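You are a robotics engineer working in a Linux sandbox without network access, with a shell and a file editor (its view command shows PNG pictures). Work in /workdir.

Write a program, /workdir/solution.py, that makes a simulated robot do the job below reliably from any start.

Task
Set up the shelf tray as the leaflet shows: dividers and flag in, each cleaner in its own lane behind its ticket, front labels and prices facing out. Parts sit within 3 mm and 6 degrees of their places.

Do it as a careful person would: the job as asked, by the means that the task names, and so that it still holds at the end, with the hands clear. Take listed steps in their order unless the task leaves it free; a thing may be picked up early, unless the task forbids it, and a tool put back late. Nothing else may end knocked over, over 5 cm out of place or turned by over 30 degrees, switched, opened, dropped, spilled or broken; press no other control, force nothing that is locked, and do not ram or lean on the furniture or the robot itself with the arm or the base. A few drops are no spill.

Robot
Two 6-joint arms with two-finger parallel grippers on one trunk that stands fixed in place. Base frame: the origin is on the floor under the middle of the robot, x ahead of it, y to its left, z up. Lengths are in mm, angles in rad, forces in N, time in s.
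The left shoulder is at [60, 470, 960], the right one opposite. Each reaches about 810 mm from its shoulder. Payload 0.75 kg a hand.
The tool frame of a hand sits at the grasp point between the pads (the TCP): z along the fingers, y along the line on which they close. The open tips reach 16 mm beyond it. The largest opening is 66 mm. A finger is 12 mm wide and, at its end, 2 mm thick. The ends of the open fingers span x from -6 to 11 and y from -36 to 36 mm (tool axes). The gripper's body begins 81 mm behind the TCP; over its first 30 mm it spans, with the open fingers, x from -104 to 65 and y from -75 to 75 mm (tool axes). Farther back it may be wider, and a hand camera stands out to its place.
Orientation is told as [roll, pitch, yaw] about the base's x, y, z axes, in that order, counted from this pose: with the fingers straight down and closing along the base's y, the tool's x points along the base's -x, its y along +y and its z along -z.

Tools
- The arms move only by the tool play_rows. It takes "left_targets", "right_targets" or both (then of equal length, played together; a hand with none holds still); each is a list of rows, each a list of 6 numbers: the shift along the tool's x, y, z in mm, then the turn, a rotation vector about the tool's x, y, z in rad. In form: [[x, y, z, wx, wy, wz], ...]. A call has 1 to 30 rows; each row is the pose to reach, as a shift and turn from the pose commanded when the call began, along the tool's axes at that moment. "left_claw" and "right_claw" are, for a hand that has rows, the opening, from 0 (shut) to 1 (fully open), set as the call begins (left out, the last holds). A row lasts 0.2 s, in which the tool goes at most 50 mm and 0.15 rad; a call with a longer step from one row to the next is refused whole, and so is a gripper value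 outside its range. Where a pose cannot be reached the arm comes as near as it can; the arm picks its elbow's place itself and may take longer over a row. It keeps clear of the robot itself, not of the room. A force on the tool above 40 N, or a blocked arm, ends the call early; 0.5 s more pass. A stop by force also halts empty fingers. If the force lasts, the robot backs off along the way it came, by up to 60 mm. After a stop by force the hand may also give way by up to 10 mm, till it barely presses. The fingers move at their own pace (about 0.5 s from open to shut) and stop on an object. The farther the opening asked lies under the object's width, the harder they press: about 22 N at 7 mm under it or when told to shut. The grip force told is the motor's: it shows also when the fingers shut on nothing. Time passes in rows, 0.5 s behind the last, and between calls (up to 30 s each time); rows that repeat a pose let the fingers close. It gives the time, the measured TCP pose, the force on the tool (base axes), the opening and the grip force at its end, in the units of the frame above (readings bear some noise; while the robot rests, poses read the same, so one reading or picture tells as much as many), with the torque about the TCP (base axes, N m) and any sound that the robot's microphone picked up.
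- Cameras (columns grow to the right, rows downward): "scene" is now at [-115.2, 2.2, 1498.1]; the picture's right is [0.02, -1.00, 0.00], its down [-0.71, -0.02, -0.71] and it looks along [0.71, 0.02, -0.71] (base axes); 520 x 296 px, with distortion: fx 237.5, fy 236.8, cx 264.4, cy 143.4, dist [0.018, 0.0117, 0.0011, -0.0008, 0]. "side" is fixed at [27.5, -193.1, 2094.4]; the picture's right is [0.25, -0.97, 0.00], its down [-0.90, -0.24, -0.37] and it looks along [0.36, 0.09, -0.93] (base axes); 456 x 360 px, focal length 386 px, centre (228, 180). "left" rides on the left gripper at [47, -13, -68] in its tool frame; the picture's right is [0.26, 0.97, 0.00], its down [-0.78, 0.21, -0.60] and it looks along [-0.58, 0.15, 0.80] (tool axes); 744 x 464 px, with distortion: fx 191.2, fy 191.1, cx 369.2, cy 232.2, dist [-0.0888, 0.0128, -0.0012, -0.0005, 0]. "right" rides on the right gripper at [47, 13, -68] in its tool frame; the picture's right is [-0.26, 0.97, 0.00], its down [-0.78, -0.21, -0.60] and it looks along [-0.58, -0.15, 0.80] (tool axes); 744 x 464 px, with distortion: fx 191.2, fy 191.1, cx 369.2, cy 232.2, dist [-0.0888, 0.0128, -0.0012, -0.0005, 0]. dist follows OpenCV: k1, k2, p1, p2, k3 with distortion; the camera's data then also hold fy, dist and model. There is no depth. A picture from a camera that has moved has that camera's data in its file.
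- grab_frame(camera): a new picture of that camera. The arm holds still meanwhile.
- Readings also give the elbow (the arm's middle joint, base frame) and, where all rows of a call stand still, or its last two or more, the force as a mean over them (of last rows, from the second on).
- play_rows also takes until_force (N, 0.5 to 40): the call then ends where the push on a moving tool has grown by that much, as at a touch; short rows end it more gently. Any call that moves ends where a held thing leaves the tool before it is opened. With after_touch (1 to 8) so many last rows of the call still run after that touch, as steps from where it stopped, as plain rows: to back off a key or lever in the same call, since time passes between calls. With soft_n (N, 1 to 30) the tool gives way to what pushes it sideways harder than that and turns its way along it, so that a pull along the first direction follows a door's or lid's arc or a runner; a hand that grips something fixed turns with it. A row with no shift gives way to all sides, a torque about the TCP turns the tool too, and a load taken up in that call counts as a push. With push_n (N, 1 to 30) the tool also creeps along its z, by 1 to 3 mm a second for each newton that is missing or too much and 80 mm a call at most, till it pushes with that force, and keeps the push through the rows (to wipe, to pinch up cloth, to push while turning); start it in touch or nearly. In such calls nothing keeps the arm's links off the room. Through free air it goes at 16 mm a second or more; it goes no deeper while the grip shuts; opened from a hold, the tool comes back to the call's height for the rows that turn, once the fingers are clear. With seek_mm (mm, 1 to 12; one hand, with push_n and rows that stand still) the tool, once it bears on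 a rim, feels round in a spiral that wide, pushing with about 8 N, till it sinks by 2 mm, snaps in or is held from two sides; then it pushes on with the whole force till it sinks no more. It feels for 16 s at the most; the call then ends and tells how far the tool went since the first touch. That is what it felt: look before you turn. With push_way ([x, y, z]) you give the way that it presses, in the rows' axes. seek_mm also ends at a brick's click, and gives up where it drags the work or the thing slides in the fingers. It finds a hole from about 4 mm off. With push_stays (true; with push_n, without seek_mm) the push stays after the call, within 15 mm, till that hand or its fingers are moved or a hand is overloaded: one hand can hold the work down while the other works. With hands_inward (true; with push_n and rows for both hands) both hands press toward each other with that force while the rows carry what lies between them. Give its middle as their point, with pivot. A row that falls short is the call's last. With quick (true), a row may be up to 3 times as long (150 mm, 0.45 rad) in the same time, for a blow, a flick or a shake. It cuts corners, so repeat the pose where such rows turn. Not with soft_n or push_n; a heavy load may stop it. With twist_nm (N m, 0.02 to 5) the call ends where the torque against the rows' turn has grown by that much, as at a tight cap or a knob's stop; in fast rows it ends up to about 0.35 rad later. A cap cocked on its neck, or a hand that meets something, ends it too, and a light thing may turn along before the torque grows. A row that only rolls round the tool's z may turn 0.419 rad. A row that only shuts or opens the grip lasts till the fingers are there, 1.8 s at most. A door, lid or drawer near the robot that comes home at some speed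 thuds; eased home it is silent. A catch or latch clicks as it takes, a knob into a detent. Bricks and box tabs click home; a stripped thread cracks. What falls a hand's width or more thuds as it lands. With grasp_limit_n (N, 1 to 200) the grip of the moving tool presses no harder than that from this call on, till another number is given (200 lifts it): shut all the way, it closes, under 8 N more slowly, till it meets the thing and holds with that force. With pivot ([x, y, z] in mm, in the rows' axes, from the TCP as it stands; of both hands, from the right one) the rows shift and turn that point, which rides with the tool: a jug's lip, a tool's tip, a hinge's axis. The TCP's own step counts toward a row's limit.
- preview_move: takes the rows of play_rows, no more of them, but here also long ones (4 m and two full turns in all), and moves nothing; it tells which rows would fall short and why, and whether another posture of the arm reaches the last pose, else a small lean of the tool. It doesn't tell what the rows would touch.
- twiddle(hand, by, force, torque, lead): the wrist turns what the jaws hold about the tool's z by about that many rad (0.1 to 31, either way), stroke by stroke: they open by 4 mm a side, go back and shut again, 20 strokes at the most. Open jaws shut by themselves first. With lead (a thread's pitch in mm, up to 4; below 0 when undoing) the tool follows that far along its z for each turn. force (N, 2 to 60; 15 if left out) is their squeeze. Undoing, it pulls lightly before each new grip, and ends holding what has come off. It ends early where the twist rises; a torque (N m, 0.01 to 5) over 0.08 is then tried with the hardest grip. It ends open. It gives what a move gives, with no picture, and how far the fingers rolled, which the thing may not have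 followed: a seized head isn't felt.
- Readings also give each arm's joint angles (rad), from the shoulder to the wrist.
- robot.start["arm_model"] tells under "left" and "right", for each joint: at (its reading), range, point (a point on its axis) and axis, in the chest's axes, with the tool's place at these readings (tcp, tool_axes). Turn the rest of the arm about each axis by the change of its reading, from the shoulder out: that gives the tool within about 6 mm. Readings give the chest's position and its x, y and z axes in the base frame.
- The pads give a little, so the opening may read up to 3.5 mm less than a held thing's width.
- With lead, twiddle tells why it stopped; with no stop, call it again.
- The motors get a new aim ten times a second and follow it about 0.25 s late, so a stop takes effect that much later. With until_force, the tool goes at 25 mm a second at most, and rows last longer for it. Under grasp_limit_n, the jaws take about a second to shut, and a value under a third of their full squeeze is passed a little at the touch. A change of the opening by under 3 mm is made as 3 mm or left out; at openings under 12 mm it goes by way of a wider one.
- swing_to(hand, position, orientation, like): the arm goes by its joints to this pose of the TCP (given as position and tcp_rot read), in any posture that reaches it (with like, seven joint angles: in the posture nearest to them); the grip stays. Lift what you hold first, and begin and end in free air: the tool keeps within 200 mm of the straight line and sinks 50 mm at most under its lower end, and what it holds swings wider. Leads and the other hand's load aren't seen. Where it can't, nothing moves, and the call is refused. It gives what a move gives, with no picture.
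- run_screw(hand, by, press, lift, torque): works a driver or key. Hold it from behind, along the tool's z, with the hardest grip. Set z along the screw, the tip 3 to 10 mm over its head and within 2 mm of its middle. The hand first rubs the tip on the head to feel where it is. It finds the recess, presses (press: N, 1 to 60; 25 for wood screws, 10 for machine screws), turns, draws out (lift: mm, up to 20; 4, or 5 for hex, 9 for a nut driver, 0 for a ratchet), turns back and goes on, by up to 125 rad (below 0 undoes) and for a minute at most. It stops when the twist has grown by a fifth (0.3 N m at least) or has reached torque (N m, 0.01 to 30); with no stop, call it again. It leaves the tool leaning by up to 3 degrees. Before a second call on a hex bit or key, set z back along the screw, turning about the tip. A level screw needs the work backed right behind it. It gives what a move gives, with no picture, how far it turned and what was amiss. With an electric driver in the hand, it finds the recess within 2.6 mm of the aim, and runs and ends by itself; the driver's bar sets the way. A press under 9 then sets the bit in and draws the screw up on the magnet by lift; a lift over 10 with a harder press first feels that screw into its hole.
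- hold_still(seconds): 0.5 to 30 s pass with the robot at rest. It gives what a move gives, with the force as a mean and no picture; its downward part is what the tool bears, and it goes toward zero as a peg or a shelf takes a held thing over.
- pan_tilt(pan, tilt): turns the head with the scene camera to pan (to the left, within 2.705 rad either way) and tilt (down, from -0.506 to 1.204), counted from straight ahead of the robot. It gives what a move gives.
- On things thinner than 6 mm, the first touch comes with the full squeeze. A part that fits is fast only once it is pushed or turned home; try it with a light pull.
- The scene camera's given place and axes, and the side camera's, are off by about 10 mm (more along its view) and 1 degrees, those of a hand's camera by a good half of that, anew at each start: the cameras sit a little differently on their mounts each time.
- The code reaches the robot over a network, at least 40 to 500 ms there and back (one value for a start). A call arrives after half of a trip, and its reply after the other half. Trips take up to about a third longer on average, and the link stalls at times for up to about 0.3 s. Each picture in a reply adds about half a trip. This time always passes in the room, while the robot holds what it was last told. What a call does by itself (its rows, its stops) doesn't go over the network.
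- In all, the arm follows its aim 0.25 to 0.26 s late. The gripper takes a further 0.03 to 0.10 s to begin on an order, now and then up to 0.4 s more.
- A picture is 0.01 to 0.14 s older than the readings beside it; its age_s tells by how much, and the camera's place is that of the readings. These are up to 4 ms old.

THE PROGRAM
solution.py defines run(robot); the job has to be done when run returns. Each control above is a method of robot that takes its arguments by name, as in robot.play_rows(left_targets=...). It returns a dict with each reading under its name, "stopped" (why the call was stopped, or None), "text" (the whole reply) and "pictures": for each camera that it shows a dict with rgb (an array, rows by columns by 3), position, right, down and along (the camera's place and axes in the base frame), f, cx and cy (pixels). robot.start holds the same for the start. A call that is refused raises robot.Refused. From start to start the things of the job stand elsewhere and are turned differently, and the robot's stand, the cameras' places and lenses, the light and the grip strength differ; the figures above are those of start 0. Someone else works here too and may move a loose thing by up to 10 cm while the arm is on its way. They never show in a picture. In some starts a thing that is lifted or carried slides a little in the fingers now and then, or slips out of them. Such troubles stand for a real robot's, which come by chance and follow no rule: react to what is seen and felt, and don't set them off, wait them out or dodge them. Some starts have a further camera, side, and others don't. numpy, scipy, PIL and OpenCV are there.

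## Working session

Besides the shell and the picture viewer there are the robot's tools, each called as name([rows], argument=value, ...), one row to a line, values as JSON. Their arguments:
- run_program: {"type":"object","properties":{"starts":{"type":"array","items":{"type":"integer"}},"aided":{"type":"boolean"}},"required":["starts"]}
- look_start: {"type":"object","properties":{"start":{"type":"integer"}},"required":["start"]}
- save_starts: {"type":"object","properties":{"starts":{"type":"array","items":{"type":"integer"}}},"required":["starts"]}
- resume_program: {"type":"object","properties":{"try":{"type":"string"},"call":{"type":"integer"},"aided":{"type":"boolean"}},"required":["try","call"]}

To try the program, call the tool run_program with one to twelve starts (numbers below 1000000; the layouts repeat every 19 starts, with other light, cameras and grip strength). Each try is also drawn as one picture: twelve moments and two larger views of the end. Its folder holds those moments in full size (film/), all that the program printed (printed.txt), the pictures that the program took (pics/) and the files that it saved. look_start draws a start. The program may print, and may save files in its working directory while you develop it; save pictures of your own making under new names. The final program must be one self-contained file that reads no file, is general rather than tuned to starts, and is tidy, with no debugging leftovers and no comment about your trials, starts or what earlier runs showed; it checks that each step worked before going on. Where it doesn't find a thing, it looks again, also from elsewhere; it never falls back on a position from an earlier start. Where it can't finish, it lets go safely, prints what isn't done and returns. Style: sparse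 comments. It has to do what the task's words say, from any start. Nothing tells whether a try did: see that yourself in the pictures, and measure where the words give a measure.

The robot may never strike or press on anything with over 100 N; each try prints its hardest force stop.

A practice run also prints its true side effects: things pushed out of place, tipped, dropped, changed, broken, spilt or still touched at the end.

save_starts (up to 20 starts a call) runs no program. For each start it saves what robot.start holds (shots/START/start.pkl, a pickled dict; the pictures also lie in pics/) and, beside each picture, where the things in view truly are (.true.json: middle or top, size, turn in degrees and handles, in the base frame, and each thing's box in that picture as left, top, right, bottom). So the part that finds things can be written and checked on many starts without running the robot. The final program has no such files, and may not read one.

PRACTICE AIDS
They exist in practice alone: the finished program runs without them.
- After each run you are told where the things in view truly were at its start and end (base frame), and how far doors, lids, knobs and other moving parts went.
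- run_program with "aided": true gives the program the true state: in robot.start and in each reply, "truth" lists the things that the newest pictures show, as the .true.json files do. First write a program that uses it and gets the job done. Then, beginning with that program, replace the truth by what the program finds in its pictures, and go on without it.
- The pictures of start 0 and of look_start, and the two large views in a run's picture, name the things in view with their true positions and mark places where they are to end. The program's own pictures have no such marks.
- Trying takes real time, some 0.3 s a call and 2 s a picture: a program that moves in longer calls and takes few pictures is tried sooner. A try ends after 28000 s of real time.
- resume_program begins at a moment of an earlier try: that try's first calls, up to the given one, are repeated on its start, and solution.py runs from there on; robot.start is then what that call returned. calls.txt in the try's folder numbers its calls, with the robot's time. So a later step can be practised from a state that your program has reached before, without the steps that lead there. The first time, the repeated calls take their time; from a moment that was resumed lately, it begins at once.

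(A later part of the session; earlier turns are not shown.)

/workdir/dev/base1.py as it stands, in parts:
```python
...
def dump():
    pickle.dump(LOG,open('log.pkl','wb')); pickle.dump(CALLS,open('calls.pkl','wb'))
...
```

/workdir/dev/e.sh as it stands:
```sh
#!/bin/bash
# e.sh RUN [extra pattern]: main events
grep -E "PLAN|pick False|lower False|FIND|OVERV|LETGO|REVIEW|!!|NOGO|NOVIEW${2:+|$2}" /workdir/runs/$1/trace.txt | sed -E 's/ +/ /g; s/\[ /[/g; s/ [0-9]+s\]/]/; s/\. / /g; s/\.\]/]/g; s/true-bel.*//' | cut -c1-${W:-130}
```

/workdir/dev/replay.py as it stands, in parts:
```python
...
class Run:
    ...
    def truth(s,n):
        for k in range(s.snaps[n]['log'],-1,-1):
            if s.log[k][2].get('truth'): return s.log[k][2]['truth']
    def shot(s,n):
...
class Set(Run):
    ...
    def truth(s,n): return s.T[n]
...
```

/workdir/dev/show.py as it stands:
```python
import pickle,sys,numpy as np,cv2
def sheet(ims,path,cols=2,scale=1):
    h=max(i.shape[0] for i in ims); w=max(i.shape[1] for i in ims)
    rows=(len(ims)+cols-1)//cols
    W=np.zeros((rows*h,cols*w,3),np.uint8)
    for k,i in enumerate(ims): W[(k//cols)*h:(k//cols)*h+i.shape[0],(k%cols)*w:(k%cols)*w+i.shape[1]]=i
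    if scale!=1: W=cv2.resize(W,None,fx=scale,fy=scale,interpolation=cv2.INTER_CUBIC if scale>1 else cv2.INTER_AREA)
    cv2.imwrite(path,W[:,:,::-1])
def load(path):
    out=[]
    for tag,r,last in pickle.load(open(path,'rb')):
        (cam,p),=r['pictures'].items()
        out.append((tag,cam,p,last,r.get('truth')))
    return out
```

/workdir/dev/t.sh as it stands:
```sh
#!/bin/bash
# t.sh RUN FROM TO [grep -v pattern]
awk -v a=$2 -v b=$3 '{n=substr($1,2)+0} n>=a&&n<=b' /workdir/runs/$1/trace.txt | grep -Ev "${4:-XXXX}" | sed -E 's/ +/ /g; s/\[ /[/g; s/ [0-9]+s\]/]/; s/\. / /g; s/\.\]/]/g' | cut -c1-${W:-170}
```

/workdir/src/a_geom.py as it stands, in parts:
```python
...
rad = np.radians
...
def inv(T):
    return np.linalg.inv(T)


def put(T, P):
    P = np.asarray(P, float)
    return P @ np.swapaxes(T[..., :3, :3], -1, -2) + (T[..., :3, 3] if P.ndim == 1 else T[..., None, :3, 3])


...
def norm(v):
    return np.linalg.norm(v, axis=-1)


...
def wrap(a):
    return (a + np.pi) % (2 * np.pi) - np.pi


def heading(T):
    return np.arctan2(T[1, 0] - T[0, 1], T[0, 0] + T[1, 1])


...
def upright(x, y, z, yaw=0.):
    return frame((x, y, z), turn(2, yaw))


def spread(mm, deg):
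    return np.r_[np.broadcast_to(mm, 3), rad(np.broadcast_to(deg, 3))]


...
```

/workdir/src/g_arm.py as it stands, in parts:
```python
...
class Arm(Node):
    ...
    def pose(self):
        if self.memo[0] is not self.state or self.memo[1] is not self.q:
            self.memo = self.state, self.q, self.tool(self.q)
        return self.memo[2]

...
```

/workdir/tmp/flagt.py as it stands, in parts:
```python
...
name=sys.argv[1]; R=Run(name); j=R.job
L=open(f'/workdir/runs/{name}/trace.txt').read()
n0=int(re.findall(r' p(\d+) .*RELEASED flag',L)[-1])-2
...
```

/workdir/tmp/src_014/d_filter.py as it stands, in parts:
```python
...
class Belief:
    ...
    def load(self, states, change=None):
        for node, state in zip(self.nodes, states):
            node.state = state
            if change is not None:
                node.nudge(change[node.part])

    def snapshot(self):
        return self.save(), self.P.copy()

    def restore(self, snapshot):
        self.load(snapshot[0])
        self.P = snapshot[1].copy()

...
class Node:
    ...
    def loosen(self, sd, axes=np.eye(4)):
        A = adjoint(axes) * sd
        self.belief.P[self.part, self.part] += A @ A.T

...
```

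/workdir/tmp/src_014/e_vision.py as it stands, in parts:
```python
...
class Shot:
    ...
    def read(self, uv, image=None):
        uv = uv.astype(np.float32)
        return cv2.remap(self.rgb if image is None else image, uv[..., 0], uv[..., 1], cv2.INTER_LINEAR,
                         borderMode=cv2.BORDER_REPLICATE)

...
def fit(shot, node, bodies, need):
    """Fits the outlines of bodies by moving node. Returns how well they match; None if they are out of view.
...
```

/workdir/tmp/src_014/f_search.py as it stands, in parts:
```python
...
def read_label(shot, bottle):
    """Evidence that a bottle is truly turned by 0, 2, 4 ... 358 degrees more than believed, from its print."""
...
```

```bash
cd /workdir && for r in 98 108 111 110 99 113; do echo == $r; W=125 dev/e.sh 015_start$r "SLIPPED" | grep -B1 -A3 -E "!!|False" | grep -v '^--' | head -14; done; grep -A17 "REVIEW \[" runs/015_start103/trace.txt | grep end | sed -E 's/ +/ /g' | tail -8;  grep -A17 "REVIEW \[" runs/015_start98/trace.txt runs/015_start111/trace.txt | grep "end bleach" | sed -E 's/ +/ /g'
```

```text
== 98
[367 p131] PLAN toilet cleaner right [405 -550 1026] az63 t35u > [451 -59 1034] az26 t35u stand tray [-31 -43.7] | tray 
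[378 p133] !! {'stopped': 'stopped in row 6 (right hand): the held thing left the tool; the commanded pose is now the measure
[379 p133] SLIPPED toilet cleaner [400.4 -564.2 926.9]
[381 p133] FIND toilet cleaner
[383 p134] PLAN toilet cleaner right [409 -547 1026] az65 t35u > [451 -59 1034] az26 t35u stand tray [-31 -43.7] | tray 
== 108
[386 p139] PLAN toilet cleaner left [452 19 1034] az-43 t35u > [465 190 1034] az17 t35u goal | tray 
[398 p141] !! {'stopped': 'stopped in row 6 (left hand): the held thing left the tool; the commanded pose is now the measured
[399 p141] SLIPPED toilet cleaner [440.8 9.3 939.9]
[401 p141] FIND toilet cleaner
[403 p142] PLAN toilet cleaner left [456 20 1034] az-41 t35u > [465 190 1034] az17 t35u goal | tray 
== 111
[510 p179] PLAN bleach right [351 -419 1035] az109 t35u > [446 -94 1043] az45 t35u goal | tray 
[524 p183] !! {'stopped': 'stopped in row 5 (right hand): the held thing left the tool; the commanded pose is now the measure
[525 p183] SLIPPED bleach [317.7 -419.6 953.5]
[527 p183] FIND bleach
[531 p185] PLAN bleach right [356 -414 1035] az113 t20u > [447 -92 1043] az45 t20u goal | tray 
== 110
[316 p117] PLAN flag left [481 483 1017] az-1 t50u > [547 54 1021] az-2 t50u goal | tray 
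[353 p129] lower False
[373 p137] PLAN toilet cleaner right [428 -440 1025] az67 t48u > [444 24 1033] az59 t48u stand tray [-31 -43.7] | tray 
[402 p147] PLAN toilet cleaner left [438 30 1030] az-17 t35T > [487 190 1030] az13 t35T goal | tray 
[433 p157] PLAN bathroom cleaner right [419 -191 1051] az127 t35u > [452 -73 1060] az28 t35u stand tray [-12 -129] | tray 
== 99
[709 p249] PLAN bathroom cleaner right [560 -374 1049] az-64 t60u > [468 75 1058] az52 t60u goal | tray 
[718 p251] pick False gap 52.0
[718 p251] FIND bathroom cleaner
[720 p252] PLAN bathroom cleaner right [558 -377 1048] az-18 t20T > [498 -226 1048] az-37 t20T stand carton [-35 110] | tray 
[749 p262] PLAN bathroom cleaner right [502 -234 1049] az83 t60u > [467 76 1058] az37 t60u goal | tray 
== 113
[571 p199] PLAN toilet cleaner right [533 -224 1025] az71 t20u > [449 -219 1025] az-54 t20u stand carton [-35 110] | tray 
[574 p200] pick False gap 51.9
[574 p200] FIND toilet cleaner
[576 p201] PLAN toilet cleaner right [534 -223 1025] az73 t21u > [454 -274 1025] az-69 t20u stand carton [-35 55] | tray 
[607 p211] PLAN toilet cleaner right [452 -279 1024] az66 t60u > [472 66 1032] az29 t60u stand tray [-31 -43.7] | tray 
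 end toilet cleaner [-0.7 -1.1 -0.1 0. -0. 0.1] 
 end bathroom cleaner [ 0.2 -0.1 -0.1 -0. -0. 0.8] 
 end floor cleaner [ 0.1 0.7 0. 0. -0. -0. ] 
 end bleach [ 1.2 -0. -0.1 -0. 0. -0.6] 
 end toilet cleaner [ 1.4 0.8 0. -0.1 0.1 0.5] 
 end bathroom cleaner [ 0.8 0.4 -0.1 -0. -0. -0.1] 
 end floor cleaner [ 0.5 -0.5 -0. -0. -0. -0.2] 
 end bleach [ 0.7 -0.1 -0.1 -0.1 0. -0.2] | tray 
runs/015_start98/trace.txt- end bleach [-0.6 0.3 -0.1 0.1 -0. -0.4] 
runs/015_start98/trace.txt- end bleach [-1. 0.7 -0.1 0. 0.1 -1.2] | tray 
runs/015_start111/trace.txt- end bleach [ 0.1 0.6 -0.1 -0. 0. -1.8] 
runs/015_start111/trace.txt- end bleach [ 1.2 -0.1 -0.1 -0. 0. 0.7] | tray 
```

```bash
cd /workdir && W=150 dev/t.sh 015_start110 331 373 'glide' ; n=$(grep -E "RELEASED toilet" runs/015_start103/trace.txt | tail -1 | sed -E 's/^\[([0-9]+).*/\1/'); W=150 dev/t.sh 015_start103 $((n-16)) $n 'glide'
```

```text
[331 p121] go left [548 54 1081] az-1 t52u ok [-1.1 0.6 0.3 -0 0.1 0.2] bow 1
[333 p123] fit tray R121=0.86 L122=0.74 [0.6 0.4 0.1 0 -0.1 -0 ] 
[333 p123] fit flag R121=0.91 L122=0.69 [-0.3 0.1 0.3 0 -0.1 -0 ] 
[333 p123] inspect True vs place [0.1 1 60.6 0 0 -0 ] sd [1.2 0.7 0.7 0.2 0.5 0.7] gap 12.8 | tray 
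[336 p125] fit tray R123=0.85 L124=0.78 [0.2 0.3 0 0 -0 -0 ] 
[336 p125] fit flag R123=0.92 L124=0.68 [-0.1 -0 -0 0 0 -0 ] 
[336 p125] inspect True vs place [0.7 0.9 43.4 0.1 -0.2 0.2] sd [1.2 0.6 0.7 0.2 0.5 0.7] gap 12.8 | tray 
[344 p127] fit tray R125=0.87 L126=0.71 [0.2 0.2 0 0 -0 -0 ] 
[344 p127] fit flag R125=0.91 L126=0.68 [-0.1 0 -0 0 0 -0 ] 
[344 p127] inspect True vs place [-0.6 -0 44.2 -0.2 0.1 -0.2] sd [1.2 0.6 0.7 0.2 0.5 0.7] gap 12.8 | tray 
[350 p129] fit tray R127=0.87 L128=0.69 [-0.3 0 -0 -0 0 0 ] 
[350 p129] fit flag R127=0.9 L128=0.68 [-0.5 0.1 -0 0.1 0.2 -0 ] 
[350 p129] inspect True vs place [-0.6 -0.1 44.9 0.1 0.2 -0.1] sd [1.2 0.6 0.8 0.2 0.5 0.8] gap 12.8 | tray 
[353 p129] lower False
[354 p129] CHOOSE tray [82 0] True
[355 p129] go left [549 53 1081] az-1 t52u ok [-0.8 0.4 -0.5 -0.1 0.1 0.2] bow 1
[356 p129] go right [518 -120 1117] az75 t50u ok [-0.9 -0.1 -0.8 -0.3 -0.2 -0.3] bow 1
[358 p131] fit tray R129=0.68 L130=0.71 [-0.1 -0 -0 -0 0 -0 ] 
[358 p131] fit flag R129=0.44 L130=0.8 [0.2 0.2 -0.1 0.1 0.1 0.4] 
[358 p131] inspect True vs place [0.6 0.8 60.4 0.2 0.2 0.4] sd [0.7 0.6 0.6 0.2 0.2 0.5] gap 12.8 | tray 
[361 p133] fit tray R131=0.67 L132=0.76 [0.2 0.2 0.1 0 -0 -0 ] 
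[361 p133] fit flag R131=0.48 L132=0.79 [0.3 0.1 -0.2 0.1 -0.1 0.1] 
[361 p133] inspect True vs place [0.6 0 44.2 0.2 -0.1 0.1] sd [0.6 0.6 0.6 0.2 0.2 0.4] gap 12.8 | tray 
[366 p133] foot [0.4 -1 0.3]
[368 p135] fit tray R133=0.68 L134=0.83 [-0 0 0.1 -0.1 -0 0 ] 
[368 p135] fit flag R133=0.53 L134=0.75 [-0.9 -0.1 -0.2 -0 0.5 -0 ] 
[368 p135] inspect True vs place [-0.5 -1.2 0.1 0.2 0.2 -0.3] sd [0.6 0.5 0.5 0.2 0.2 0.3] gap 12.8 | tray 
[368 p135] lower True
[369 p135] grip left 40 -> 39.8
[373 p137] fit tray R135=0.64 L136=0.74 [0.5 -0.2 0.4 -0.1 0.2 -0 ] 
[373 p137] fit flag R135=0.57 L136=0.68 [0.3 -0 0.1 -0.2 0.2 0 ] 
[373 p137] RELEASED flag [-0.3 -0.2 0 0 -0.1 -0.1] | tray 
[373 p137] PLAN toilet cleaner right [428 -440 1025] az67 t48u > [444 24 1033] az59 t48u stand tray [-31 -43.7] | tray 
[584 p205] fit tray R203=0.76 L204=0.75 [0.3 -0.9 -0.7 0 -0 0.1] 
[584 p205] fit toilet cleaner R203=0.79 L204=0.57 [-0 0.4 -0.1 0.1 -0 -0 ] lead 45
[584 p205] inspect True vs place [2.9 0.3 80.7 -0.1 -0.3 -0.1] sd [0.5 0.5 0.3 0.2 0.2 0.3] gap 23.1 | tray 
[589 p207] fit tray R205=0.78 L206=0.63 [0.3 1.2 0.1 0.1 -0 0.2] 
[589 p207] fit toilet cleaner R205=0.7 L206=0.44 JUMP L206=0.59 R205=0.71 [-0.9 -0.6 -0.1 -0.2 0.3 -1 ] lead 45
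[589 p207] inspect True vs place [-0.4 -1.5 7 0 0.3 -1.1] sd [0.6 0.6 0.3 0.3 0.3 0.5] gap 23.1 | tray 
[590 p207] foot [0.5 -0.7 3.4]
[591 p207] foot [0.8 0.4 0.3]
[592 p207] foot [1 -0.6 2.4]
[593 p207] foot [0.5 -0.9 3.3]
[594 p207] foot [0.7 -0.6 1.5]
[594 p207] lower True
[595 p207] grip left 52 -> 52.2
[599 p209] fit tray R207=0.73 L208=0.65 [-0.5 -0.3 -0.6 0.1 -0 0.2] 
[599 p209] fit toilet cleaner R207=0.78 L208=0.68 [0.5 2.3 0 -0.1 0.1 0.2] lead 45
[599 p209] RELEASED toilet cleaner [1.7 0.8 -0 -0.1 0.1 0.4] | tray 
[599 p209] FIND bathroom cleaner
```

```bash
cd /workdir && cat src/f_search.py; sed -n 1,94p src/e_vision.py; cat src/b_solid.py
```

```text
# ---------------------------------------------------------------- search

def probes(root, bodies, toward, pitch):
    """Points of some bodies that face a direction, in the root's axes, and their colours."""
    poses = [inv(root.pose()) @ body.pose() for body in bodies]
    P = np.vstack([put(T, body.shape.corners) for T, body in zip(poses, bodies)])
    eye, across = P.mean(0) + 3000 * unit(toward), np.linalg.svd(toward[None])[2][1:]
    flat = (P - P.mean(0)) @ across.T
    u, v = np.meshgrid(*(np.arange(a + pitch / 2, b, pitch) for a, b in zip(flat.min(0), flat.max(0))))
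    rays = unit(P.mean(0) + np.c_[u.ravel(), v.ravel()] @ across - eye)
    depth, colour = np.full(len(rays), np.inf), np.full((len(rays), 3), np.nan)
    for T, body in zip(poses, bodies):
        t, piece = body.shape.cast(put(inv(T), eye), rays @ T[:3, :3])
        first = t < depth
        depth[first], colour[first] = t[first], body.shape.colours[piece[first]]
    seen = np.isfinite(colour[:, 0])
    return eye + rays[seen] * depth[seen, None], colour[seen]


def search(shots, groups, middle, reach, yaws, cell, count):
    """Upright poses at which groups of (points, colour, rival colour, weight) look more like colour than rival."""
    pad = int(max(norm(points[:, :2]).max() for points, *_ in groups) / cell) + 2
    nx, ny = (int(2 * r / cell) + 1 for r in reach)
    x, y = (m - r + cell * np.arange(-pad, n + pad) for m, r, n in zip(middle, reach, (nx, ny)))
    total, layers, masks = np.zeros((len(yaws), nx, ny), np.float32), {}, [shot.blind() for shot in shots]
    for points, colour, rival, weight in groups:
        wanted, votes = tone(np.array([colour, rival], np.float32)), {}
        for point in points:
            level = round(point[2] / 6) * 6
            if level not in layers:
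                P = np.stack(np.broadcast_arrays(x[:, None], y, middle[2] + level), -1).reshape(-1, 3)
                pixels = [shot.pixel(P).reshape(len(x), len(y), 2) for shot in shots]
                layers[level] = [(tone(shot.read(uv)), shot.inside(uv, 0) & (shot.read(uv, mask) == 0))
                                 for shot, uv, mask in zip(shots, pixels, masks)]
            if level not in votes:
                votes[level] = sum(free * (np.exp(-unlike(seen, wanted[0]) ** 2 / 2) - np.exp(-unlike(seen, wanted[1]) ** 2 / 2))
                                   for seen, free in layers[level]).astype(np.float32) * (weight / len(points) / len(shots))
            for layer, (i, j) in zip(total, pad + np.rint((turn(2, yaws) @ point)[:, :2] / cell).astype(int)):
                layer += votes[level][i:i + nx, j:j + ny]
    best, found = total.max(0), []
    for _ in range(count):
        i, j = np.unravel_index(best.argmax(), best.shape)
        found.append((best[i, j], upright(x[i + pad], y[j + pad], middle[2], yaws[total[:, i, j].argmax()])))
        best[np.hypot(x[pad:-pad, None] - x[i + pad], y[pad:-pad] - y[j + pad]) < 30] = -9
    return found


def by_colour(points, colours, most=40):
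    groups = []
    for colour in np.unique(colours, axis=0):
        P = points[(colours == colour).all(1)]
        groups.append((P[RNG.permutation(len(P))[:most]], colour, TABLE, np.sqrt(len(P))))
    return [(P, colour, rival, weight / sum(g[3] for g in groups)) for P, colour, rival, weight in groups]


def read_label(shot, bottle):
    """Evidence that a bottle is truly turned by 0, 2, 4 ... 358 degrees more than believed, from its print."""
    half, (low, high), ground, marks = PRINT[bottle.name]
    A, Z = np.meshgrid(np.arange(0, 360, 2.), np.arange(low, high, 1.5))
    wanted = np.tile(np.float32(ground), A.shape + (1,))
    for a, b, bottom, top, colour in marks:
        wanted[((A - a) % 360 <= b - a) & (Z >= bottom) & (Z < top)] = colour
    T, rows = bottle.pose(), CLEANERS[bottle.name]['rows']
    P, beside = (put(T, surface(rows, rad(A + d), Z).reshape(-1, 3)) for d in (0, 2))
    sight = shot.camera.pose()[:3, 3] - P
    face = (unit(np.cross(beside - P, T[:3, 2])) * unit(sight)).sum(1)
    seen = np.flatnonzero((face > .25) & shot.inside(shot.pixel(P)) & (np.abs((A.ravel() + 90) % 180 - 90) <= half))
    w = np.zeros(len(P))
    if len(seen):
        seen = seen[shot.cast(P[seen])[0] > norm(sight[seen]) - 6]
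        w[seen] = 1.5 * norm(beside - P)[seen] * face[seen] * (shot.f[0] / norm(sight[seen])) ** 2
    if w.sum() < 60:
        return np.zeros(180)
    blur = max(1., norm(sight[seen]).mean() / shot.f[0] * .6 / np.sqrt(face[seen].mean()))
    w = w.reshape(A.shape + (1,))

    def smooth(image, across, along):
        return gaussian_filter(image, (across, along, 0), mode=('nearest', 'wrap', 'nearest'))

    def detail(image):
        rest = (image - smooth(image * w, 10, 20) / cover) * (1, 1.5, 1.5) * np.sqrt(w)
        return rest.ravel() / np.sqrt((rest ** 2).sum() + 1e-4 * w.sum())

    cover, wanted = smooth(w, 10, 20) + 1e-9, tone(smooth(wanted, blur, 1.5 * blur))
    pictures = np.array([detail(tone(shot.read(shot.pixel(P + dz * T[:3, 2]).reshape(A.shape + (2,))))) for dz in range(-4, 5)])
    match = np.zeros(180)
    for k in range(180) if half == 90 else (0, 90):
        match[k] = (pictures @ detail(np.roll(wanted, k, 1))).max()
    return -min(w.sum() / 25, 30) * np.log(1 - np.clip(match, 0, .9) ** 2)


def lead(evidence):
    """By how much the best turn beats all that differ much from it."""
    return evidence.max() - np.roll(evidence, -evidence.argmax())[12:-11].max()


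# ---------------------------------------------------------------- pictures

OPPONENT = np.array([[.33, .34, .33], [.8, -.8, 0], [.4, .4, -.8]], np.float32).T
SWELL = .25
Match = collections.namedtuple('Match', 'quality step information middle blur')


def tone(rgb):
    """Log brightness and two chromaticities."""
    v = rgb @ OPPONENT
    level = v[..., :1] + 14
    return np.concatenate([np.log(level), v[..., 1:] / level], -1)


def apart(seen, wanted, light=.42):
    width = .075 + .22 * norm(wanted[..., 1:])
    return (seen - wanted) / np.stack(np.broadcast_arrays(light, width, width), -1)


def unlike(seen, wanted):
    """Distance from a wanted tone, with room for shade."""
    return norm(apart(seen, wanted, np.where(seen[..., 0] < wanted[..., 0], .55, .4)))


def told_pose(picture):
    U, _, V = np.linalg.svd(np.array([picture['right'], picture['down'], picture['along']], float).T)
    return frame(picture['position'], U @ V)


class Shot:
    def __init__(self, picture, camera, things):
        rgb = cv2.GaussianBlur(np.asarray(picture['rgb'], np.float32), (0, 0), .6)
        few = rgb[::4, ::4].reshape(-1, 3)
        level = few.mean(1)
        pale = few[(level >= np.percentile(level, 70)) & (np.ptp(few, axis=1) < .3 * level) & (few.max(1) < 250)]
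        self.rgb = rgb * (130 / np.median(pale if len(pale) > 200 else few + 1, 0)).astype(np.float32)
        self.camera, self.things, self.hands = camera, things, []
        self.f = np.array([picture['f'], picture.get('fy', picture['f'])], float)
        self.centre = np.array([picture['cx'], picture['cy']], float)
        self.dist = np.array(picture.get('dist', np.zeros(5)), float)
        self.size = np.array(rgb.shape[1::-1])

    @property
    def bodies(self):
        return self.hands + self.things

    def pixel(self, P, T=None):
        C = put(inv(self.camera.pose() if T is None else T), P)
        z = np.maximum(C[..., 2], 1e-3)
        x, y = np.clip(C[..., 0] / z, -5, 5), np.clip(C[..., 1] / z, -5, 5)
        r = x * x + y * y
        k1, k2, p1, p2, k3 = self.dist
        d = 1 + r * (k1 + r * (k2 + r * k3))
        uv = np.stack([x * d + 2 * p1 * x * y + p2 * (r + 2 * x * x), y * d + p1 * (r + 2 * y * y) + 2 * p2 * x * y], -1)
        return np.where(((C[..., 2] > 5) & (r < 16))[..., None], uv * self.f + self.centre, -1e3)

    def inside(self, uv, margin=4):
        return ((uv > margin) & (uv < self.size - 1 - margin)).all(-1)

    def read(self, uv, image=None):
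        uv = uv.astype(np.float32)
        return cv2.remap(self.rgb if image is None else image, uv[..., 0], uv[..., 1], cv2.INTER_LINEAR,
                         borderMode=cv2.BORDER_REPLICATE)

    def blind(self):
        """The pixels that the hands cover."""
        mask = np.zeros(self.size[::-1], np.uint8)
        for uv in (self.pixel(put(body.pose(), P)) for body in self.hands for P in body.shape.hulls):
            if (uv[:, 0] > -999).sum() > 2:
                cv2.fillConvexPoly(mask, cv2.convexHull(uv[uv[:, 0] > -999].astype(np.int32)), 1)
        return mask

    def cast(self, P):
        """What the rays through the points P meet first: depth, index of the body, colour."""
        eye = self.camera.pose()[:3, 3]
        rays = unit(P - eye)
        depth, hit, colour = np.full(len(P), np.inf), np.full(len(P), -1), np.tile(np.array(TABLE, float), (len(P), 1))
        for n, body in enumerate(self.bodies):
            T = body.pose()
            t, piece = body.shape.cast(put(inv(T), eye), rays @ T[:3, :3])
            first = t < depth
            depth[first], hit[first], colour[first] = t[first], n, body.shape.colours[piece[first]]
        return depth, hit, colour


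class Outline:
    """Points on the visible outlines of some bodies, with what is expected on either side."""

    def __init__(self, shot, bodies, pitch, most=500):
        eye, parts = shot.camera.pose()[:3, 3], []
        for body in bodies:
            T = body.pose()


# ---------------------------------------------------------------- solids

class Shape:
    """Union of convex pieces, each given as (corner points, colour)."""

    def __init__(self, pieces):
        self.hulls = [np.asarray(p, float) for p, _ in pieces]
        self.corners = np.vstack(self.hulls)
        self.colours = np.array([c for _, c in pieces], float)
        self.low, self.high = self.corners.min(0), self.corners.max(0)
        self.middle, self.radius = (self.low + self.high) / 2, norm(self.high - self.low) / 2
        self.pieces, ends, faces, owner, first = [], [], [], [], 0
        for n, (points, _) in enumerate(pieces):
            hull = ConvexHull(points)
            E = hull.equations
            i, k = np.nonzero(hull.neighbors > np.arange(len(E))[:, None])
            j = hull.neighbors[i, k]
            bent = (E[i, :3] * E[j, :3]).sum(1) < 1 - 1e-7
            i, j, k = i[bent], j[bent], k[bent]
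            ends.append(first + np.c_[hull.simplices[i, (k + 1) % 3], hull.simplices[i, (k + 2) % 3]])
            faces.append(np.stack([E[i], E[j]], 1))
            owner.append(np.full(len(i), n))
            self.pieces.append((np.unique(E.round(5), axis=0), hull.min_bound, hull.max_bound))
            first += len(points)
        self.ends, self.faces, self.owner = np.vstack(ends), np.vstack(faces), np.concatenate(owner)

    def outline(self, eye):
        """Edges on the outline of a piece as seen from eye, with their outward directions."""
        front = self.faces[..., :3] @ eye + self.faces[..., 3] > 0
        k = np.flatnonzero(front[:, 0] != front[:, 1])
        A, B = self.corners[self.ends[k, 0]], self.corners[self.ends[k, 1]]
        out = unit(np.cross(A - eye, B - A))
        return k, A, B, out * np.sign((out * self.faces[k, :, :3].sum(1)).sum(1))[:, None]

    def cast(self, eye, rays):
        """Distance to the first hit of each ray, and the piece that it hits."""
        depth, hit = np.full(len(rays), np.inf), np.full(len(rays), -1)
        slope = 1 / np.where(np.abs(rays) < 1e-9, 1e-9, rays)

        def through(low, high, i):
            a, b = (low - eye) * slope[i], (high - eye) * slope[i]
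            return i[np.maximum(a, b).min(1) > np.maximum(np.minimum(a, b).max(1), 0)]

        near = through(self.low, self.high, np.arange(len(rays)))
        for n, (planes, low, high) in enumerate(self.pieces if len(near) else ()):
            i = through(low, high, near)
            if len(i):
                along = rays[i] @ planes[:, :3].T
                t = -(planes[:, :3] @ eye + planes[:, 3]) / np.where(along == 0, 1e-12, along)
                enter = np.where(along < 0, t, 0).max(1)
                ok = (enter < np.where(along >= 0, t, np.inf).min(1)) & (enter < depth[i])
                depth[i[ok]], hit[i[ok]] = enter[ok], n
        return depth, hit

    def distance(self, P, most):
        """Lower bound on the distance of each point, capped at most."""
        d = np.full(len(P), float(most))
        near = np.flatnonzero(((P > self.low - most) & (P < self.high + most)).all(1))
        Q = P[near]
        for planes, low, high in self.pieces if len(near) else ():
            boxed = norm(np.maximum(np.maximum(low - Q, Q - high), 0))
            i = np.flatnonzero(boxed < most)
            inside = (Q[i] @ planes[:, :3].T + planes[:, 3]).max(1)
            d[near[i]] = np.minimum(d[near[i]], np.where(boxed[i] > 0, np.maximum(inside, boxed[i]), inside))
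        return d

    def skin(self, pitch):
        """Points spread over the surface."""
        found = []
        for V in self.hulls:
            for a, b, c in V[ConvexHull(V).simplices]:
                m = int(max(norm(a - b), norm(b - c), norm(c - a)) / pitch * 2) + 1
                s, t = np.triu_indices(m + 1)
                found.append(a + np.outer(s, b - a) / m + np.outer(m - t, c - a) / m)
        P = np.vstack(found)
        P = P[np.argsort(-norm(P - self.middle))]
        return P[np.unique(np.floor(P / pitch), axis=0, return_index=True)[1]]


def box(x, y, z, colour):
    return np.array(list(itertools.product(x, y, z)), float), colour


def ring(z, depth, width, y, power, n=32):
    a = np.arange(n) * 2 * np.pi / n
    c, s = np.cos(a), np.sin(a)
    r = (np.abs(c) ** power + np.abs(s) ** power) ** (-1 / power)
    return np.c_[depth * r * c, y + width * r * s, np.full(n, z)]


def loft(rows, colour):
    rings = [ring(*row) for row in rows]
    return [(np.vstack(pair), colour) for pair in zip(rings, rings[1:])]


def surface(rows, angle, z):
    """Points of a loft at some bearings and heights."""
    depth, width, y, power = (np.interp(z, [row[0] for row in rows], [row[k] for row in rows]) for k in (1, 2, 3, 4))
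    c, s = np.cos(angle), np.sin(angle)
    r = (np.abs(c) ** power + np.abs(s) ** power) ** (-1 / power)
    return np.stack(np.broadcast_arrays(depth * r * c, y + width * r * s, z), -1)


def sticker(rows, side, y, z, colour):
    """A label on the front (side -1) or the back (side 1) of a loft."""
    Y, Z = (a.ravel() for a in np.meshgrid(np.linspace(*y, 7), z))
    depth, width, mid, power = (np.interp(Z, [row[0] for row in rows], [row[k] for row in rows]) for k in (1, 2, 3, 4))
    X = max(row[1] for row in rows if row[0] > z[0] - 12) * (1 - np.abs((Y - mid) / width) ** power) ** (1 / power)
    return np.c_[side * (X + .3), Y, Z], colour
```

```bash
cd /workdir && for r in 013 014; do python3 dev/score.py $r v | grep -o "blea[BF]([^)]*)" | sed -E 's/.*;//; s/\)//' | tr '\n' ' '; echo; done; grep -hE "RELEASED (toil|bath|floor|bleach)" runs/015*/trace.txt | sed -E 's/.*\[([^]]*)\].*/\1/' | awk '{d=sqrt($1*$1+$2*$2); n++; if(d>1.3)a++; if(d>1.65)b++; if(d>2.05)c++} END{print n,a,b,c}'; grep -E "PLAN bleach|fit bleach|RELEASED bleach|hunt bleach" runs/015_start98/trace.txt | tail -16 | sed -E 's/ +/ /g' | cut -c1-150;  grep -E "PLAN bleach|fit bleach|RELEASED bleach|hunt bleach" runs/015_start111/trace.txt | sed -n '3,20p' | sed -E 's/ +/ /g' | cut -c1-150
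```

```text
2 -34 71 -39 0 -50 0 0 -1 -38 65 -45 61 -49 77 -33 1 -54 -1 -30 74 -36 1 -38 
1 3 -1 1 0 2 1 2 -1 2 2 1 0 2 1 2 0 2 0 -2 0 3 1 2 
156 28 7 2
[552 p188 1254s] fit bleach L186=0.49 R187=0.75 JUMP L186=0.53 R187=0.75 [-0.6 0.4 0. 0.1 0.3 0.4] lead 14
[557 p190 1271s] fit bleach L188=0.73 R189=0.82 [ 0.1 -0.2 0.2 -0. -0.1 0.6] lead 19
[562 p192 1283s] fit bleach L190=0.67 R191=0.77 [ 0.2 0.1 0.1 0.1 -0.1 0.4] lead 20
[568 p194 1296s] fit bleach L192=0.56 R193=0.82 [-1.3 -1.2 -0.2 0.1 -0. 0. ] lead 21
[568 p194 1296s] RELEASED bleach [-0.3 0.3 -0.1 0.1 -0. 0.1] | tray 
[737 p245 1703s] fit bleach R244=0.87 [ 0.3 0.1 -0. 0. -0.1 -8.2] lead 12
[737 p245 1703s] PLAN bleach right [ 490. -393. 1035.] az4 t20u > [ 433. -150. 1043.] az41 t20u goal | tray 
[740 p246 1711s] fit bleach R245=0.9 [ 0.5 0.2 -0.1 0. -0. -0. ] lead 12
[744 p247 1717s] fit bleach R246=0.85 [ 0.2 0.2 -0.1 0. -0. -0.1] lead 12
[750 p249 1726s] fit bleach L247=0.7 R248=0.9 [ 1.5 -0.8 0. -0.2 -0.6 0. ] lead 12
[754 p251 1737s] fit bleach L249=0.82 R250=0.72 [-0.4 -0.4 0.2 -0.1 0.1 0. ] lead 18
[759 p253 1749s] fit bleach L251=0.85 R252=0.71 [-0.6 0.4 -0.7 0.3 0. -1.2] lead 23
[768 p255 1769s] fit bleach L253=0.8 R254=0.79 [-0.4 -0.4 -0. 0. 0.1 -1.3] lead 28
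[768 p255 1769s] RELEASED bleach [-1.1 0.7 -0. 0. 0.1 -1.3] | tray 
[778 p259 1807s] fit bleach L255=None L256=None R257=0.86 R258=0.75 [-0.3 0.1 -0.1 0. -0. -0.6] lead 24
[778 p259 1807s] fit bleach L255=0.88 L256=0.71 R257=0.56 R258=0.71 [ 0.2 0. -0.1 0. 0. 0.1] lead 28
[510 p179 1135s] PLAN bleach right [ 351. -419. 1035.] az109 t35u > [ 446. -94. 1043.] az45 t35u goal | tray 
[513 p180 1148s] fit bleach R179=0.74 [0.2 0.1 0.1 0. 0. 0.3] lead 8
[517 p181 1155s] fit bleach R180=0.64 [-0. 0. -0. 0. 0. 0.2] lead 11
[523 p183 1165s] fit bleach L181=None R182=0.62 [-0.6 0.9 -0. 0.3 0.2 0.1] lead 12
[529 p184 1181s] fit bleach R183=0.08 FAIL lead 12
[531 p185 1190s] fit bleach R184=0.03 FAIL lead 12
[531 p185 1190s] hunt bleach True [ 356.2 -414.7 879.6] 68 lean 0 
[531 p185 1190s] PLAN bleach right [ 356. -414. 1035.] az113 t20u > [ 447. -92. 1043.] az45 t20u goal | tray 
[535 p186 1206s] fit bleach R185=0.74 [-0.3 -0.4 0. -0. 0.1 0. ] lead 9
[539 p187 1213s] fit bleach R186=0.69 [ 0. -0. 0. 0. 0. 0.1] lead 9
[545 p189 1222s] fit bleach L187=None R188=0.72 [-0.4 0. 0.1 -0. 0.2 -0. ] lead 9
[549 p191 1237s] fit bleach L189=0.8 R190=0.84 [ 0. -0.3 0. -0.1 -0. -0.7] lead 23
[554 p193 1248s] fit bleach L191=0.68 R192=0.82 [-0.2 0.1 -0.5 -0. 0.1 -1.2] lead 23
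[566 p195 1274s] fit bleach L193=0.61 R194=0.79 [-0.8 -0.7 -0.1 -0. 0.1 -1.6] lead 23
[566 p195 1274s] RELEASED bleach [ 0.1 0.7 -0.1 0. 0. -1.5] | tray 
[759 p258 1740s] fit bleach R257=0.87 [-0.4 0. 0.1 0. 0.1 28.1] lead 9
[759 p258 1740s] PLAN bleach right [ 446. -328. 1035.] az-3 t20u > [ 386. -92. 1043.] az45 t20u goal | tray 
[762 p259 1747s] fit bleach R258=0.9 [-0.3 0.1 0. 0. 0.1 0.1] lead 9
```

```bash
cd /workdir && cat tmp/slips.py | head -20; OMP_NUM_THREADS=1 python3 tmp/slips.py 013 2>&1 | cut -c1-220 | head -40; cat dev/lab.py | cut -c1-200 | head -40
```

```text
exec(open('/workdir/dev/replay.py').read())
for d in sorted(glob.glob('/workdir/runs/'+sys.argv[1]+'*')):
    log=read_log(os.path.basename(d))['log']
    for n,(name,a,r) in enumerate(log):
        if r.get('stopped') and 'left the tool' in r['stopped']:
            side='left' if 'left_targets' in a else 'right'; print(os.path.basename(d),n+1,side,r['stopped'])
            for name,a,r in log[n-5:n+2]:
                if side+'_position' in r: print('    ',len(a.get(side+'_targets',[])),a.get(side+'_claw',''),r['time_s'],r[side+'_position'],'gap',r[side+'_finger_gap'],'F',r[side+'_gripper_force'],r.get('heard',''))
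013_start29 734 right stopped in row 6 (right hand): the held thing left the tool; the commanded pose is now the measured one
     4  1344.2 [355.3, -238.0, 1008.2] gap 52.1 F 0.1 
     5  1345.8 [355.3, -239.0, 1008.9] gap 52.1 F 0.2 
     3 0.0 1347.3 [355.3, -239.0, 1008.8] gap 23.1 F 32.5 
     5  1348.9 [354.9, -238.2, 1016.5] gap 23.1 F 32.9 
     8  1351.1 [355.9, -236.9, 1054.6] gap 0.0 F 25.6 
     0  1352.0 [355.7, -236.8, 1053.2] gap 0.0 F 25.9 
013_start32 1157 right stopped in row 9 (right hand): the held thing left the tool; the commanded pose is now the measured one
     5  2215.8 [478.6, -455.6, 1065.0] gap 52.1 F 0.0 
     4  2217.2 [478.3, -455.7, 1064.6] gap 52.1 F 0.0 
     3 0.0 2218.7 [477.5, -455.3, 1065.7] gap 22.4 F 26.8 
     6  2220.6 [477.1, -455.8, 1069.4] gap 22.4 F 26.9 
     9  2223.2 [478.6, -454.9, 1118.5] gap 0.0 F 21.4 
     0  2224.1 [478.8, -455.1, 1116.9] gap 0.0 F 20.4 
013_start35 644 left stopped in row 8 (left hand): the held thing left the tool; the commanded pose is now the measured one
     5  1126.2 [431.2, 89.5, 1062.8] gap 52.1 F 0.1 
     5  1128.5 [431.6, 89.6, 1058.2] gap 52.1 F 0.1 
     3 0.0 1129.8 [431.7, 89.3, 1057.8] gap 25.4 F 27.1 
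     5  1131.4 [430.6, 88.9, 1063.5] gap 25.4 F 27.6 
     11  1133.8 [431.0, 87.9, 1119.2] gap 0.0 F 19.0 
     0  1134.6 [431.0, 87.5, 1115.7] gap 0.0 F 19.0 
013_start36 521 right stopped in row 8 (right hand): the held thing left the tool; the commanded pose is now the measured one
     4  1021.0 [367.2, -397.5, 1036.3] gap 52.3 F 0.0 
     4  1023.7 [367.5, -397.6, 1032.1] gap 52.3 F 0.1 
     3 0.0 1025.5 [367.5, -397.1, 1031.2] gap 20.9 F 32.6 
     6  1027.5 [368.0, -397.7, 1039.9] gap 20.9 F 32.8 
     8  1030.3 [368.8, -396.0, 1079.2] gap 0.0 F 23.8 
     0  1031.2 [368.9, -396.4, 1077.4] gap 0.0 F 24.7 
013_start37 37 left stopped in row 1 (left hand): the held thing left the tool; the commanded pose is now the measured one
     3 0.0 99.0 [459.3, 320.3, 940.5] gap 2.9 F 32.8 
     6  101.2 [458.7, 320.3, 947.5] gap 2.9 F 32.9 
     8  103.8 [459.3, 322.1, 992.0] gap 4.2 F 0.1 
     17  107.6 [459.7, 322.0, 994.4] gap 0.0 F 25.9 
     0  108.8 [459.4, 322.1, 992.9] gap 0.0 F 25.9 
013_start44 790 right stopped in row 7 (right hand): the held thing left the tool; the commanded pose is now the measured one
     4  1487.1 [458.2, -406.5, 1068.7] gap 52.1 F 0.1 
     4  1489.1 [458.0, -406.8, 1065.0] gap 52.1 F 0.1 
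     3 0.0 1490.5 [458.6, -406.1, 1066.1] gap 22.4 F 32.9 
     6  1492.3 [458.3, -406.0, 1070.7] gap 22.4 F 33.0 
     8  1494.7 [458.5, -406.6, 1116.1] gap 0.0 F 24.8 
import sys,os,pickle,json,glob,time
sys.path.insert(0,'/workdir/dev')
for _f in sorted(glob.glob('/workdir/src/[a-z]_*.py')): exec(compile(open(_f).read(),_f,'exec'))
from show import sheet,load
np.set_printoptions(precision=2,suppress=True,linewidth=180)
def canvas(shot,S=2): return cv2.resize((255*np.clip(shot.rgb/230.,0,1)**.8).astype(np.uint8),None,fx=S,fy=S,interpolation=cv2.INTER_CUBIC)
def dots(im,uv,col,S=2,r=14):
    for p in uv: cv2.circle(im,(int((p[0]+.5)*S*16-8),int((p[1]+.5)*S*16-8)),r,col,-1,cv2.LINE_AA,4)
    return im
def overlay(shot,bodies,S=2,im=None,pitch=3):
    im=canvas(shot,S) if im is None else im
    o=Outline(shot,bodies,pitch,5000)
    if len(o.P):
        r,t=o.match(shot,.7); g=(np.abs(r)<1)&(t>.3); dots(im,o.uv[g],(0,255,0),S); dots(im,o.uv[~g],(255,0,0),S)
    return im
def tool_of(r,side):
    a=r[side+'_tcp_rot']; return frame(r[side+'_position'],turn(2,a[2])@turn(1,a[1])@turn(0,a[0])@DOWN)
def true_pose(t): return upright(*t['centre'][:2],t['foot_top_z'][0],rad(t['yaw']+90))
def rays(sh,pitch=4.):
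    u,v=np.meshgrid(np.arange(0,sh.size[0],pitch),np.arange(0,sh.size[1],pitch)); uv=np.c_[u.ravel(),v.ravel()].astype(float)
    xy=cv2.undistortPointsIter(uv[:,None],np.array([[sh.f[0],0,sh.centre[0]],[0,sh.f[1],sh.centre[1]],[0,0,1]]),sh.dist,None,None,(3,50,1e-6))[:,0]
    return uv,put(sh.camera.pose(),np.c_[xy,np.ones(len(xy))]*100)
exec(open('/workdir/dev/ba.py').read())
```

```bash
cd /workdir && cat > tmp/byaw.py <<'EOF'
exec(open('/workdir/dev/replay.py').read())
import re
out=[]
for name in sys.argv[2:]:
    R=Run(name); j=R.job; L=open(f'/workdir/runs/{name}/trace.txt').read()
    ns=sorted({int(n) for l in re.findall(r'fit bleach .*',L) for n in re.findall(r'[LR](\d+)=0\.[5-9]',l)})
    for n in ns:
        if n+2>=len(R.snaps): continue
        sh=R.shot(n); T=R.truth(n)
        for b in j.bottles:
            if b.name!='bleach' or b not in j.known: continue
            c=[t for t in T if 'bleach' in t['name'] and norm(np.array(t['centre'][:2])-b.pose()[:2,3])<15]
            if not c: continue
            keep=j.belief.snapshot(); b.loosen(spread(1.5,(.5,.5,0))); q=fit(sh,b,[b],.5)
            if q and q>=.5:
                e=np.degrees(wrap(rad(c[0]['yaw']+90)-heading(b.pose()))); b.state=b.state@upright(0,0,0,rad(e))
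                ev=read_label(sh,b); near=np.arange(-8,9); k=near[ev[near].argmax()]
                if abs(k)<8 and ev[k]>max(3,.7*ev.max()):
                    v=put(inv(b.pose()),sh.camera.pose()[:3,3])-(0,0,40); a,m,c_=ev[k-1],ev[k],ev[k+1]
                    out.append((np.degrees(np.arctan2(v[1],v[0]))%360,np.degrees(np.arctan2(v[2],norm(v[:2]))),norm(v),m,2*(k+.5*(a-c_)/(a-2*m+c_)),2*k))
            j.belief.restore(keep)
pickle.dump(out,open(f'/workdir/tmp/byaw{sys.argv[1]}.pkl','wb'))
EOF
export OMP_NUM_THREADS=1; (python3 tmp/byaw.py A 014_start{29,30,35,37,42,44} & python3 tmp/byaw.py B 014_start{47,48,50,52,55,58}; wait); python3 - <<'EOF'
import pickle,numpy as np
X=np.array(pickle.load(open('/workdir/tmp/byawA.pkl','rb'))+pickle.load(open('/workdir/tmp/byawB.pkl','rb')))
for a in range(0,360,30):
    Y=X[(X[:,0]>=a)&(X[:,0]<a+30)]
    if len(Y): print(a,len(Y),'elev',Y[:,1].mean().round(),'ev',Y[:,3].mean().round(1),'err',Y[:,4].mean().round(1),Y[:,4].std().round(1))
for a,b in ((3,5),(5,8),(8,12),(12,18),(18,99)):
    Y=X[(X[:,3]>=a)&(X[:,3]<b)]
    if len(Y): print('ev',a,len(Y),Y[:,4].mean().round(1),Y[:,4].std().round(1),Y[:,5].std().round(1))
EOF
```

```text
30 6 elev 12.0 ev 10.3 err -2.3 0.6
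150 80 elev 15.0 ev 10.6 err -1.3 2.5
180 44 elev 28.0 ev 14.6 err -2.2 2.5
210 50 elev 60.0 ev 13.6 err -1.5 1.0
270 33 elev 46.0 ev 8.5 err -1.0 3.6
ev 3 29 -2.4 3.9 3.9
ev 5 54 -2.1 3.0 3.0
ev 8 57 -1.3 1.7 1.8
ev 12 27 -0.7 1.7 1.6
ev 18 46 -1.1 1.4 1.4
```

```bash
cd /workdir && for d in runs/01[2-5]*; do grep -E "PLAN|left the tool|thud" $d/trace.txt | awk -v n=$(basename $d) '/PLAN/{k++; p=$5" "$6; next} {print n, "hop", k, p, ($0~/left the tool/?"LEFT":""), ($0~/thud/?"thud":"")}'; done; grep -h "JUMP" runs/01[45]*/trace.txt | sed -E 's/ +/ /g' | awk '{s=$0; sub(/.*\[/,"",s); split(s,a," "); d=sqrt(a[1]^2+a[2]^2+a[3]^2); if(d>7) print $0}' | cut -c1-150 | head -50
```

```text
013_start29 hop 18 toilet cleaner LEFT 
013_start32 hop 24 floor cleaner LEFT 
013_start35 hop 15 bathroom cleaner LEFT 
013_start36 hop 15 bleach right LEFT 
013_start37 hop 1 divider left LEFT 
013_start44 hop 20 floor cleaner LEFT 
013_start46 hop 2 divider left LEFT 
014_start29 hop 18 bathroom cleaner LEFT 
014_start35 hop 24 bathroom cleaner LEFT 
014_start52 hop 8 purple ticket  thud
015_start108 hop 12 toilet cleaner LEFT 
015_start111 hop 16 bleach right LEFT 
015_start98 hop 11 toilet cleaner LEFT 
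[60 p20 143s] fit divider R18=0.35 L19=0.38 JUMP R18=0.74 L19=0.85 [ 1.3 0.2 -8.4 0.6 -1.8 0.1] 
[158 p53 323s] fit divider R51=0.21 L52=0.37 JUMP R51=0.72 L52=0.84 [ 0.6 0.3 -7.1 0.2 -1.2 -0. ] 
[637 p212 1424s] fit toilet cleaner R211=0.54 JUMP R211=0.79 [ -7.3 1. -0.5 -0.1 0. -18.5] lead 45
[868 p278 2010s] fit floor cleaner L276=0.17 R277=0.13 JUMP L276=0.7 R277=0.74 [ 35.2 21.8 -1.1 7.2 -11.4 -1. ] lead 45
[704 p235 1259s] fit toilet cleaner R233=0.14 L234=0.25 JUMP R233=0.83 L234=0.7 [-6. 7.7 -4.1 3.1 2.6 1.6] lead 45
[375 p125 757s] fit holder L124=0.4 JUMP L124=0.42 [ 9.5 -1.5 2.3 0.1 -0.3 0.5] 
[377 p126 762s] fit holder L125=0.24 JUMP L125=0.67 [-9. 1.8 0. -0.1 -0.1 -0.4] 
[468 p161 835s] fit bathroom cleaner R159=0.57 L160=0.5 JUMP R159=0.87 L160=0.86 [-1. 0.9 -7.5 0.3 0.3 1.5] lead 45
[750 p256 1388s] fit floor cleaner L254=0.42 R255=0.2 JUMP L254=0.87 R255=0.74 [ 1.9 1. -13.5 0.4 -0.7 -2.3] lead 45
[601 p195 1172s] fit toilet cleaner L193=None R194=0.26 JUMP L193=None R194=0.69 [ 6.3 4.5 -4.3 1.7 -2.5 -1.2] lead 45
[663 p215 1296s] fit bathroom cleaner L213=None R214=0.28 JUMP L213=None R214=0.71 [-0.6 0.4 -9.7 0.3 -0.1 -0.7] lead 45
[479 p171 886s] fit bathroom cleaner R169=0.58 L170=0.11 JUMP R169=0.85 L170=0.7 [ -2.4 -1.5 -17. -0.4 0.5 1.3] lead 45
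[380 p135 847s] fit toilet cleaner L133=0.77 R134=0.46 JUMP R134=0.64 L133=0.83 [-0.8 6.6 -2.4 2.9 0.1 -1.6] lead 45
[147 p51 290s] fit green ticket R49=0.23 L50=0.56 JUMP L50=0.9 R49=0.86 [-0.2 4.2 -7.8 6.7 0.1 -0.3] 
[309 p113 565s] fit flag R111=0.58 L112=0.64 JUMP L112=0.84 R111=0.81 [ 1.7 -0.3 -9.7 -0.1 -0.3 1.3] 
[486 p175 1018s] fit bathroom cleaner R173=0.54 L174=0.3 JUMP L174=0.78 R173=0.86 [ 0.3 1.7 -14.5 0.7 -0.1 -2. ] lead 45
[279 p99 578s] fit purple ticket R97=None L98=0.61 JUMP R97=None L98=0.91 [ 0.2 -0.3 -8.2 0.8 -0.2 -0.1] 
[604 p213 1254s] fit bleach L211=0.31 R212=0.26 JUMP L211=0.92 R212=0.95 [ -1.3 -1.6 -10. -0.5 0.4 2. ] lead 27
```

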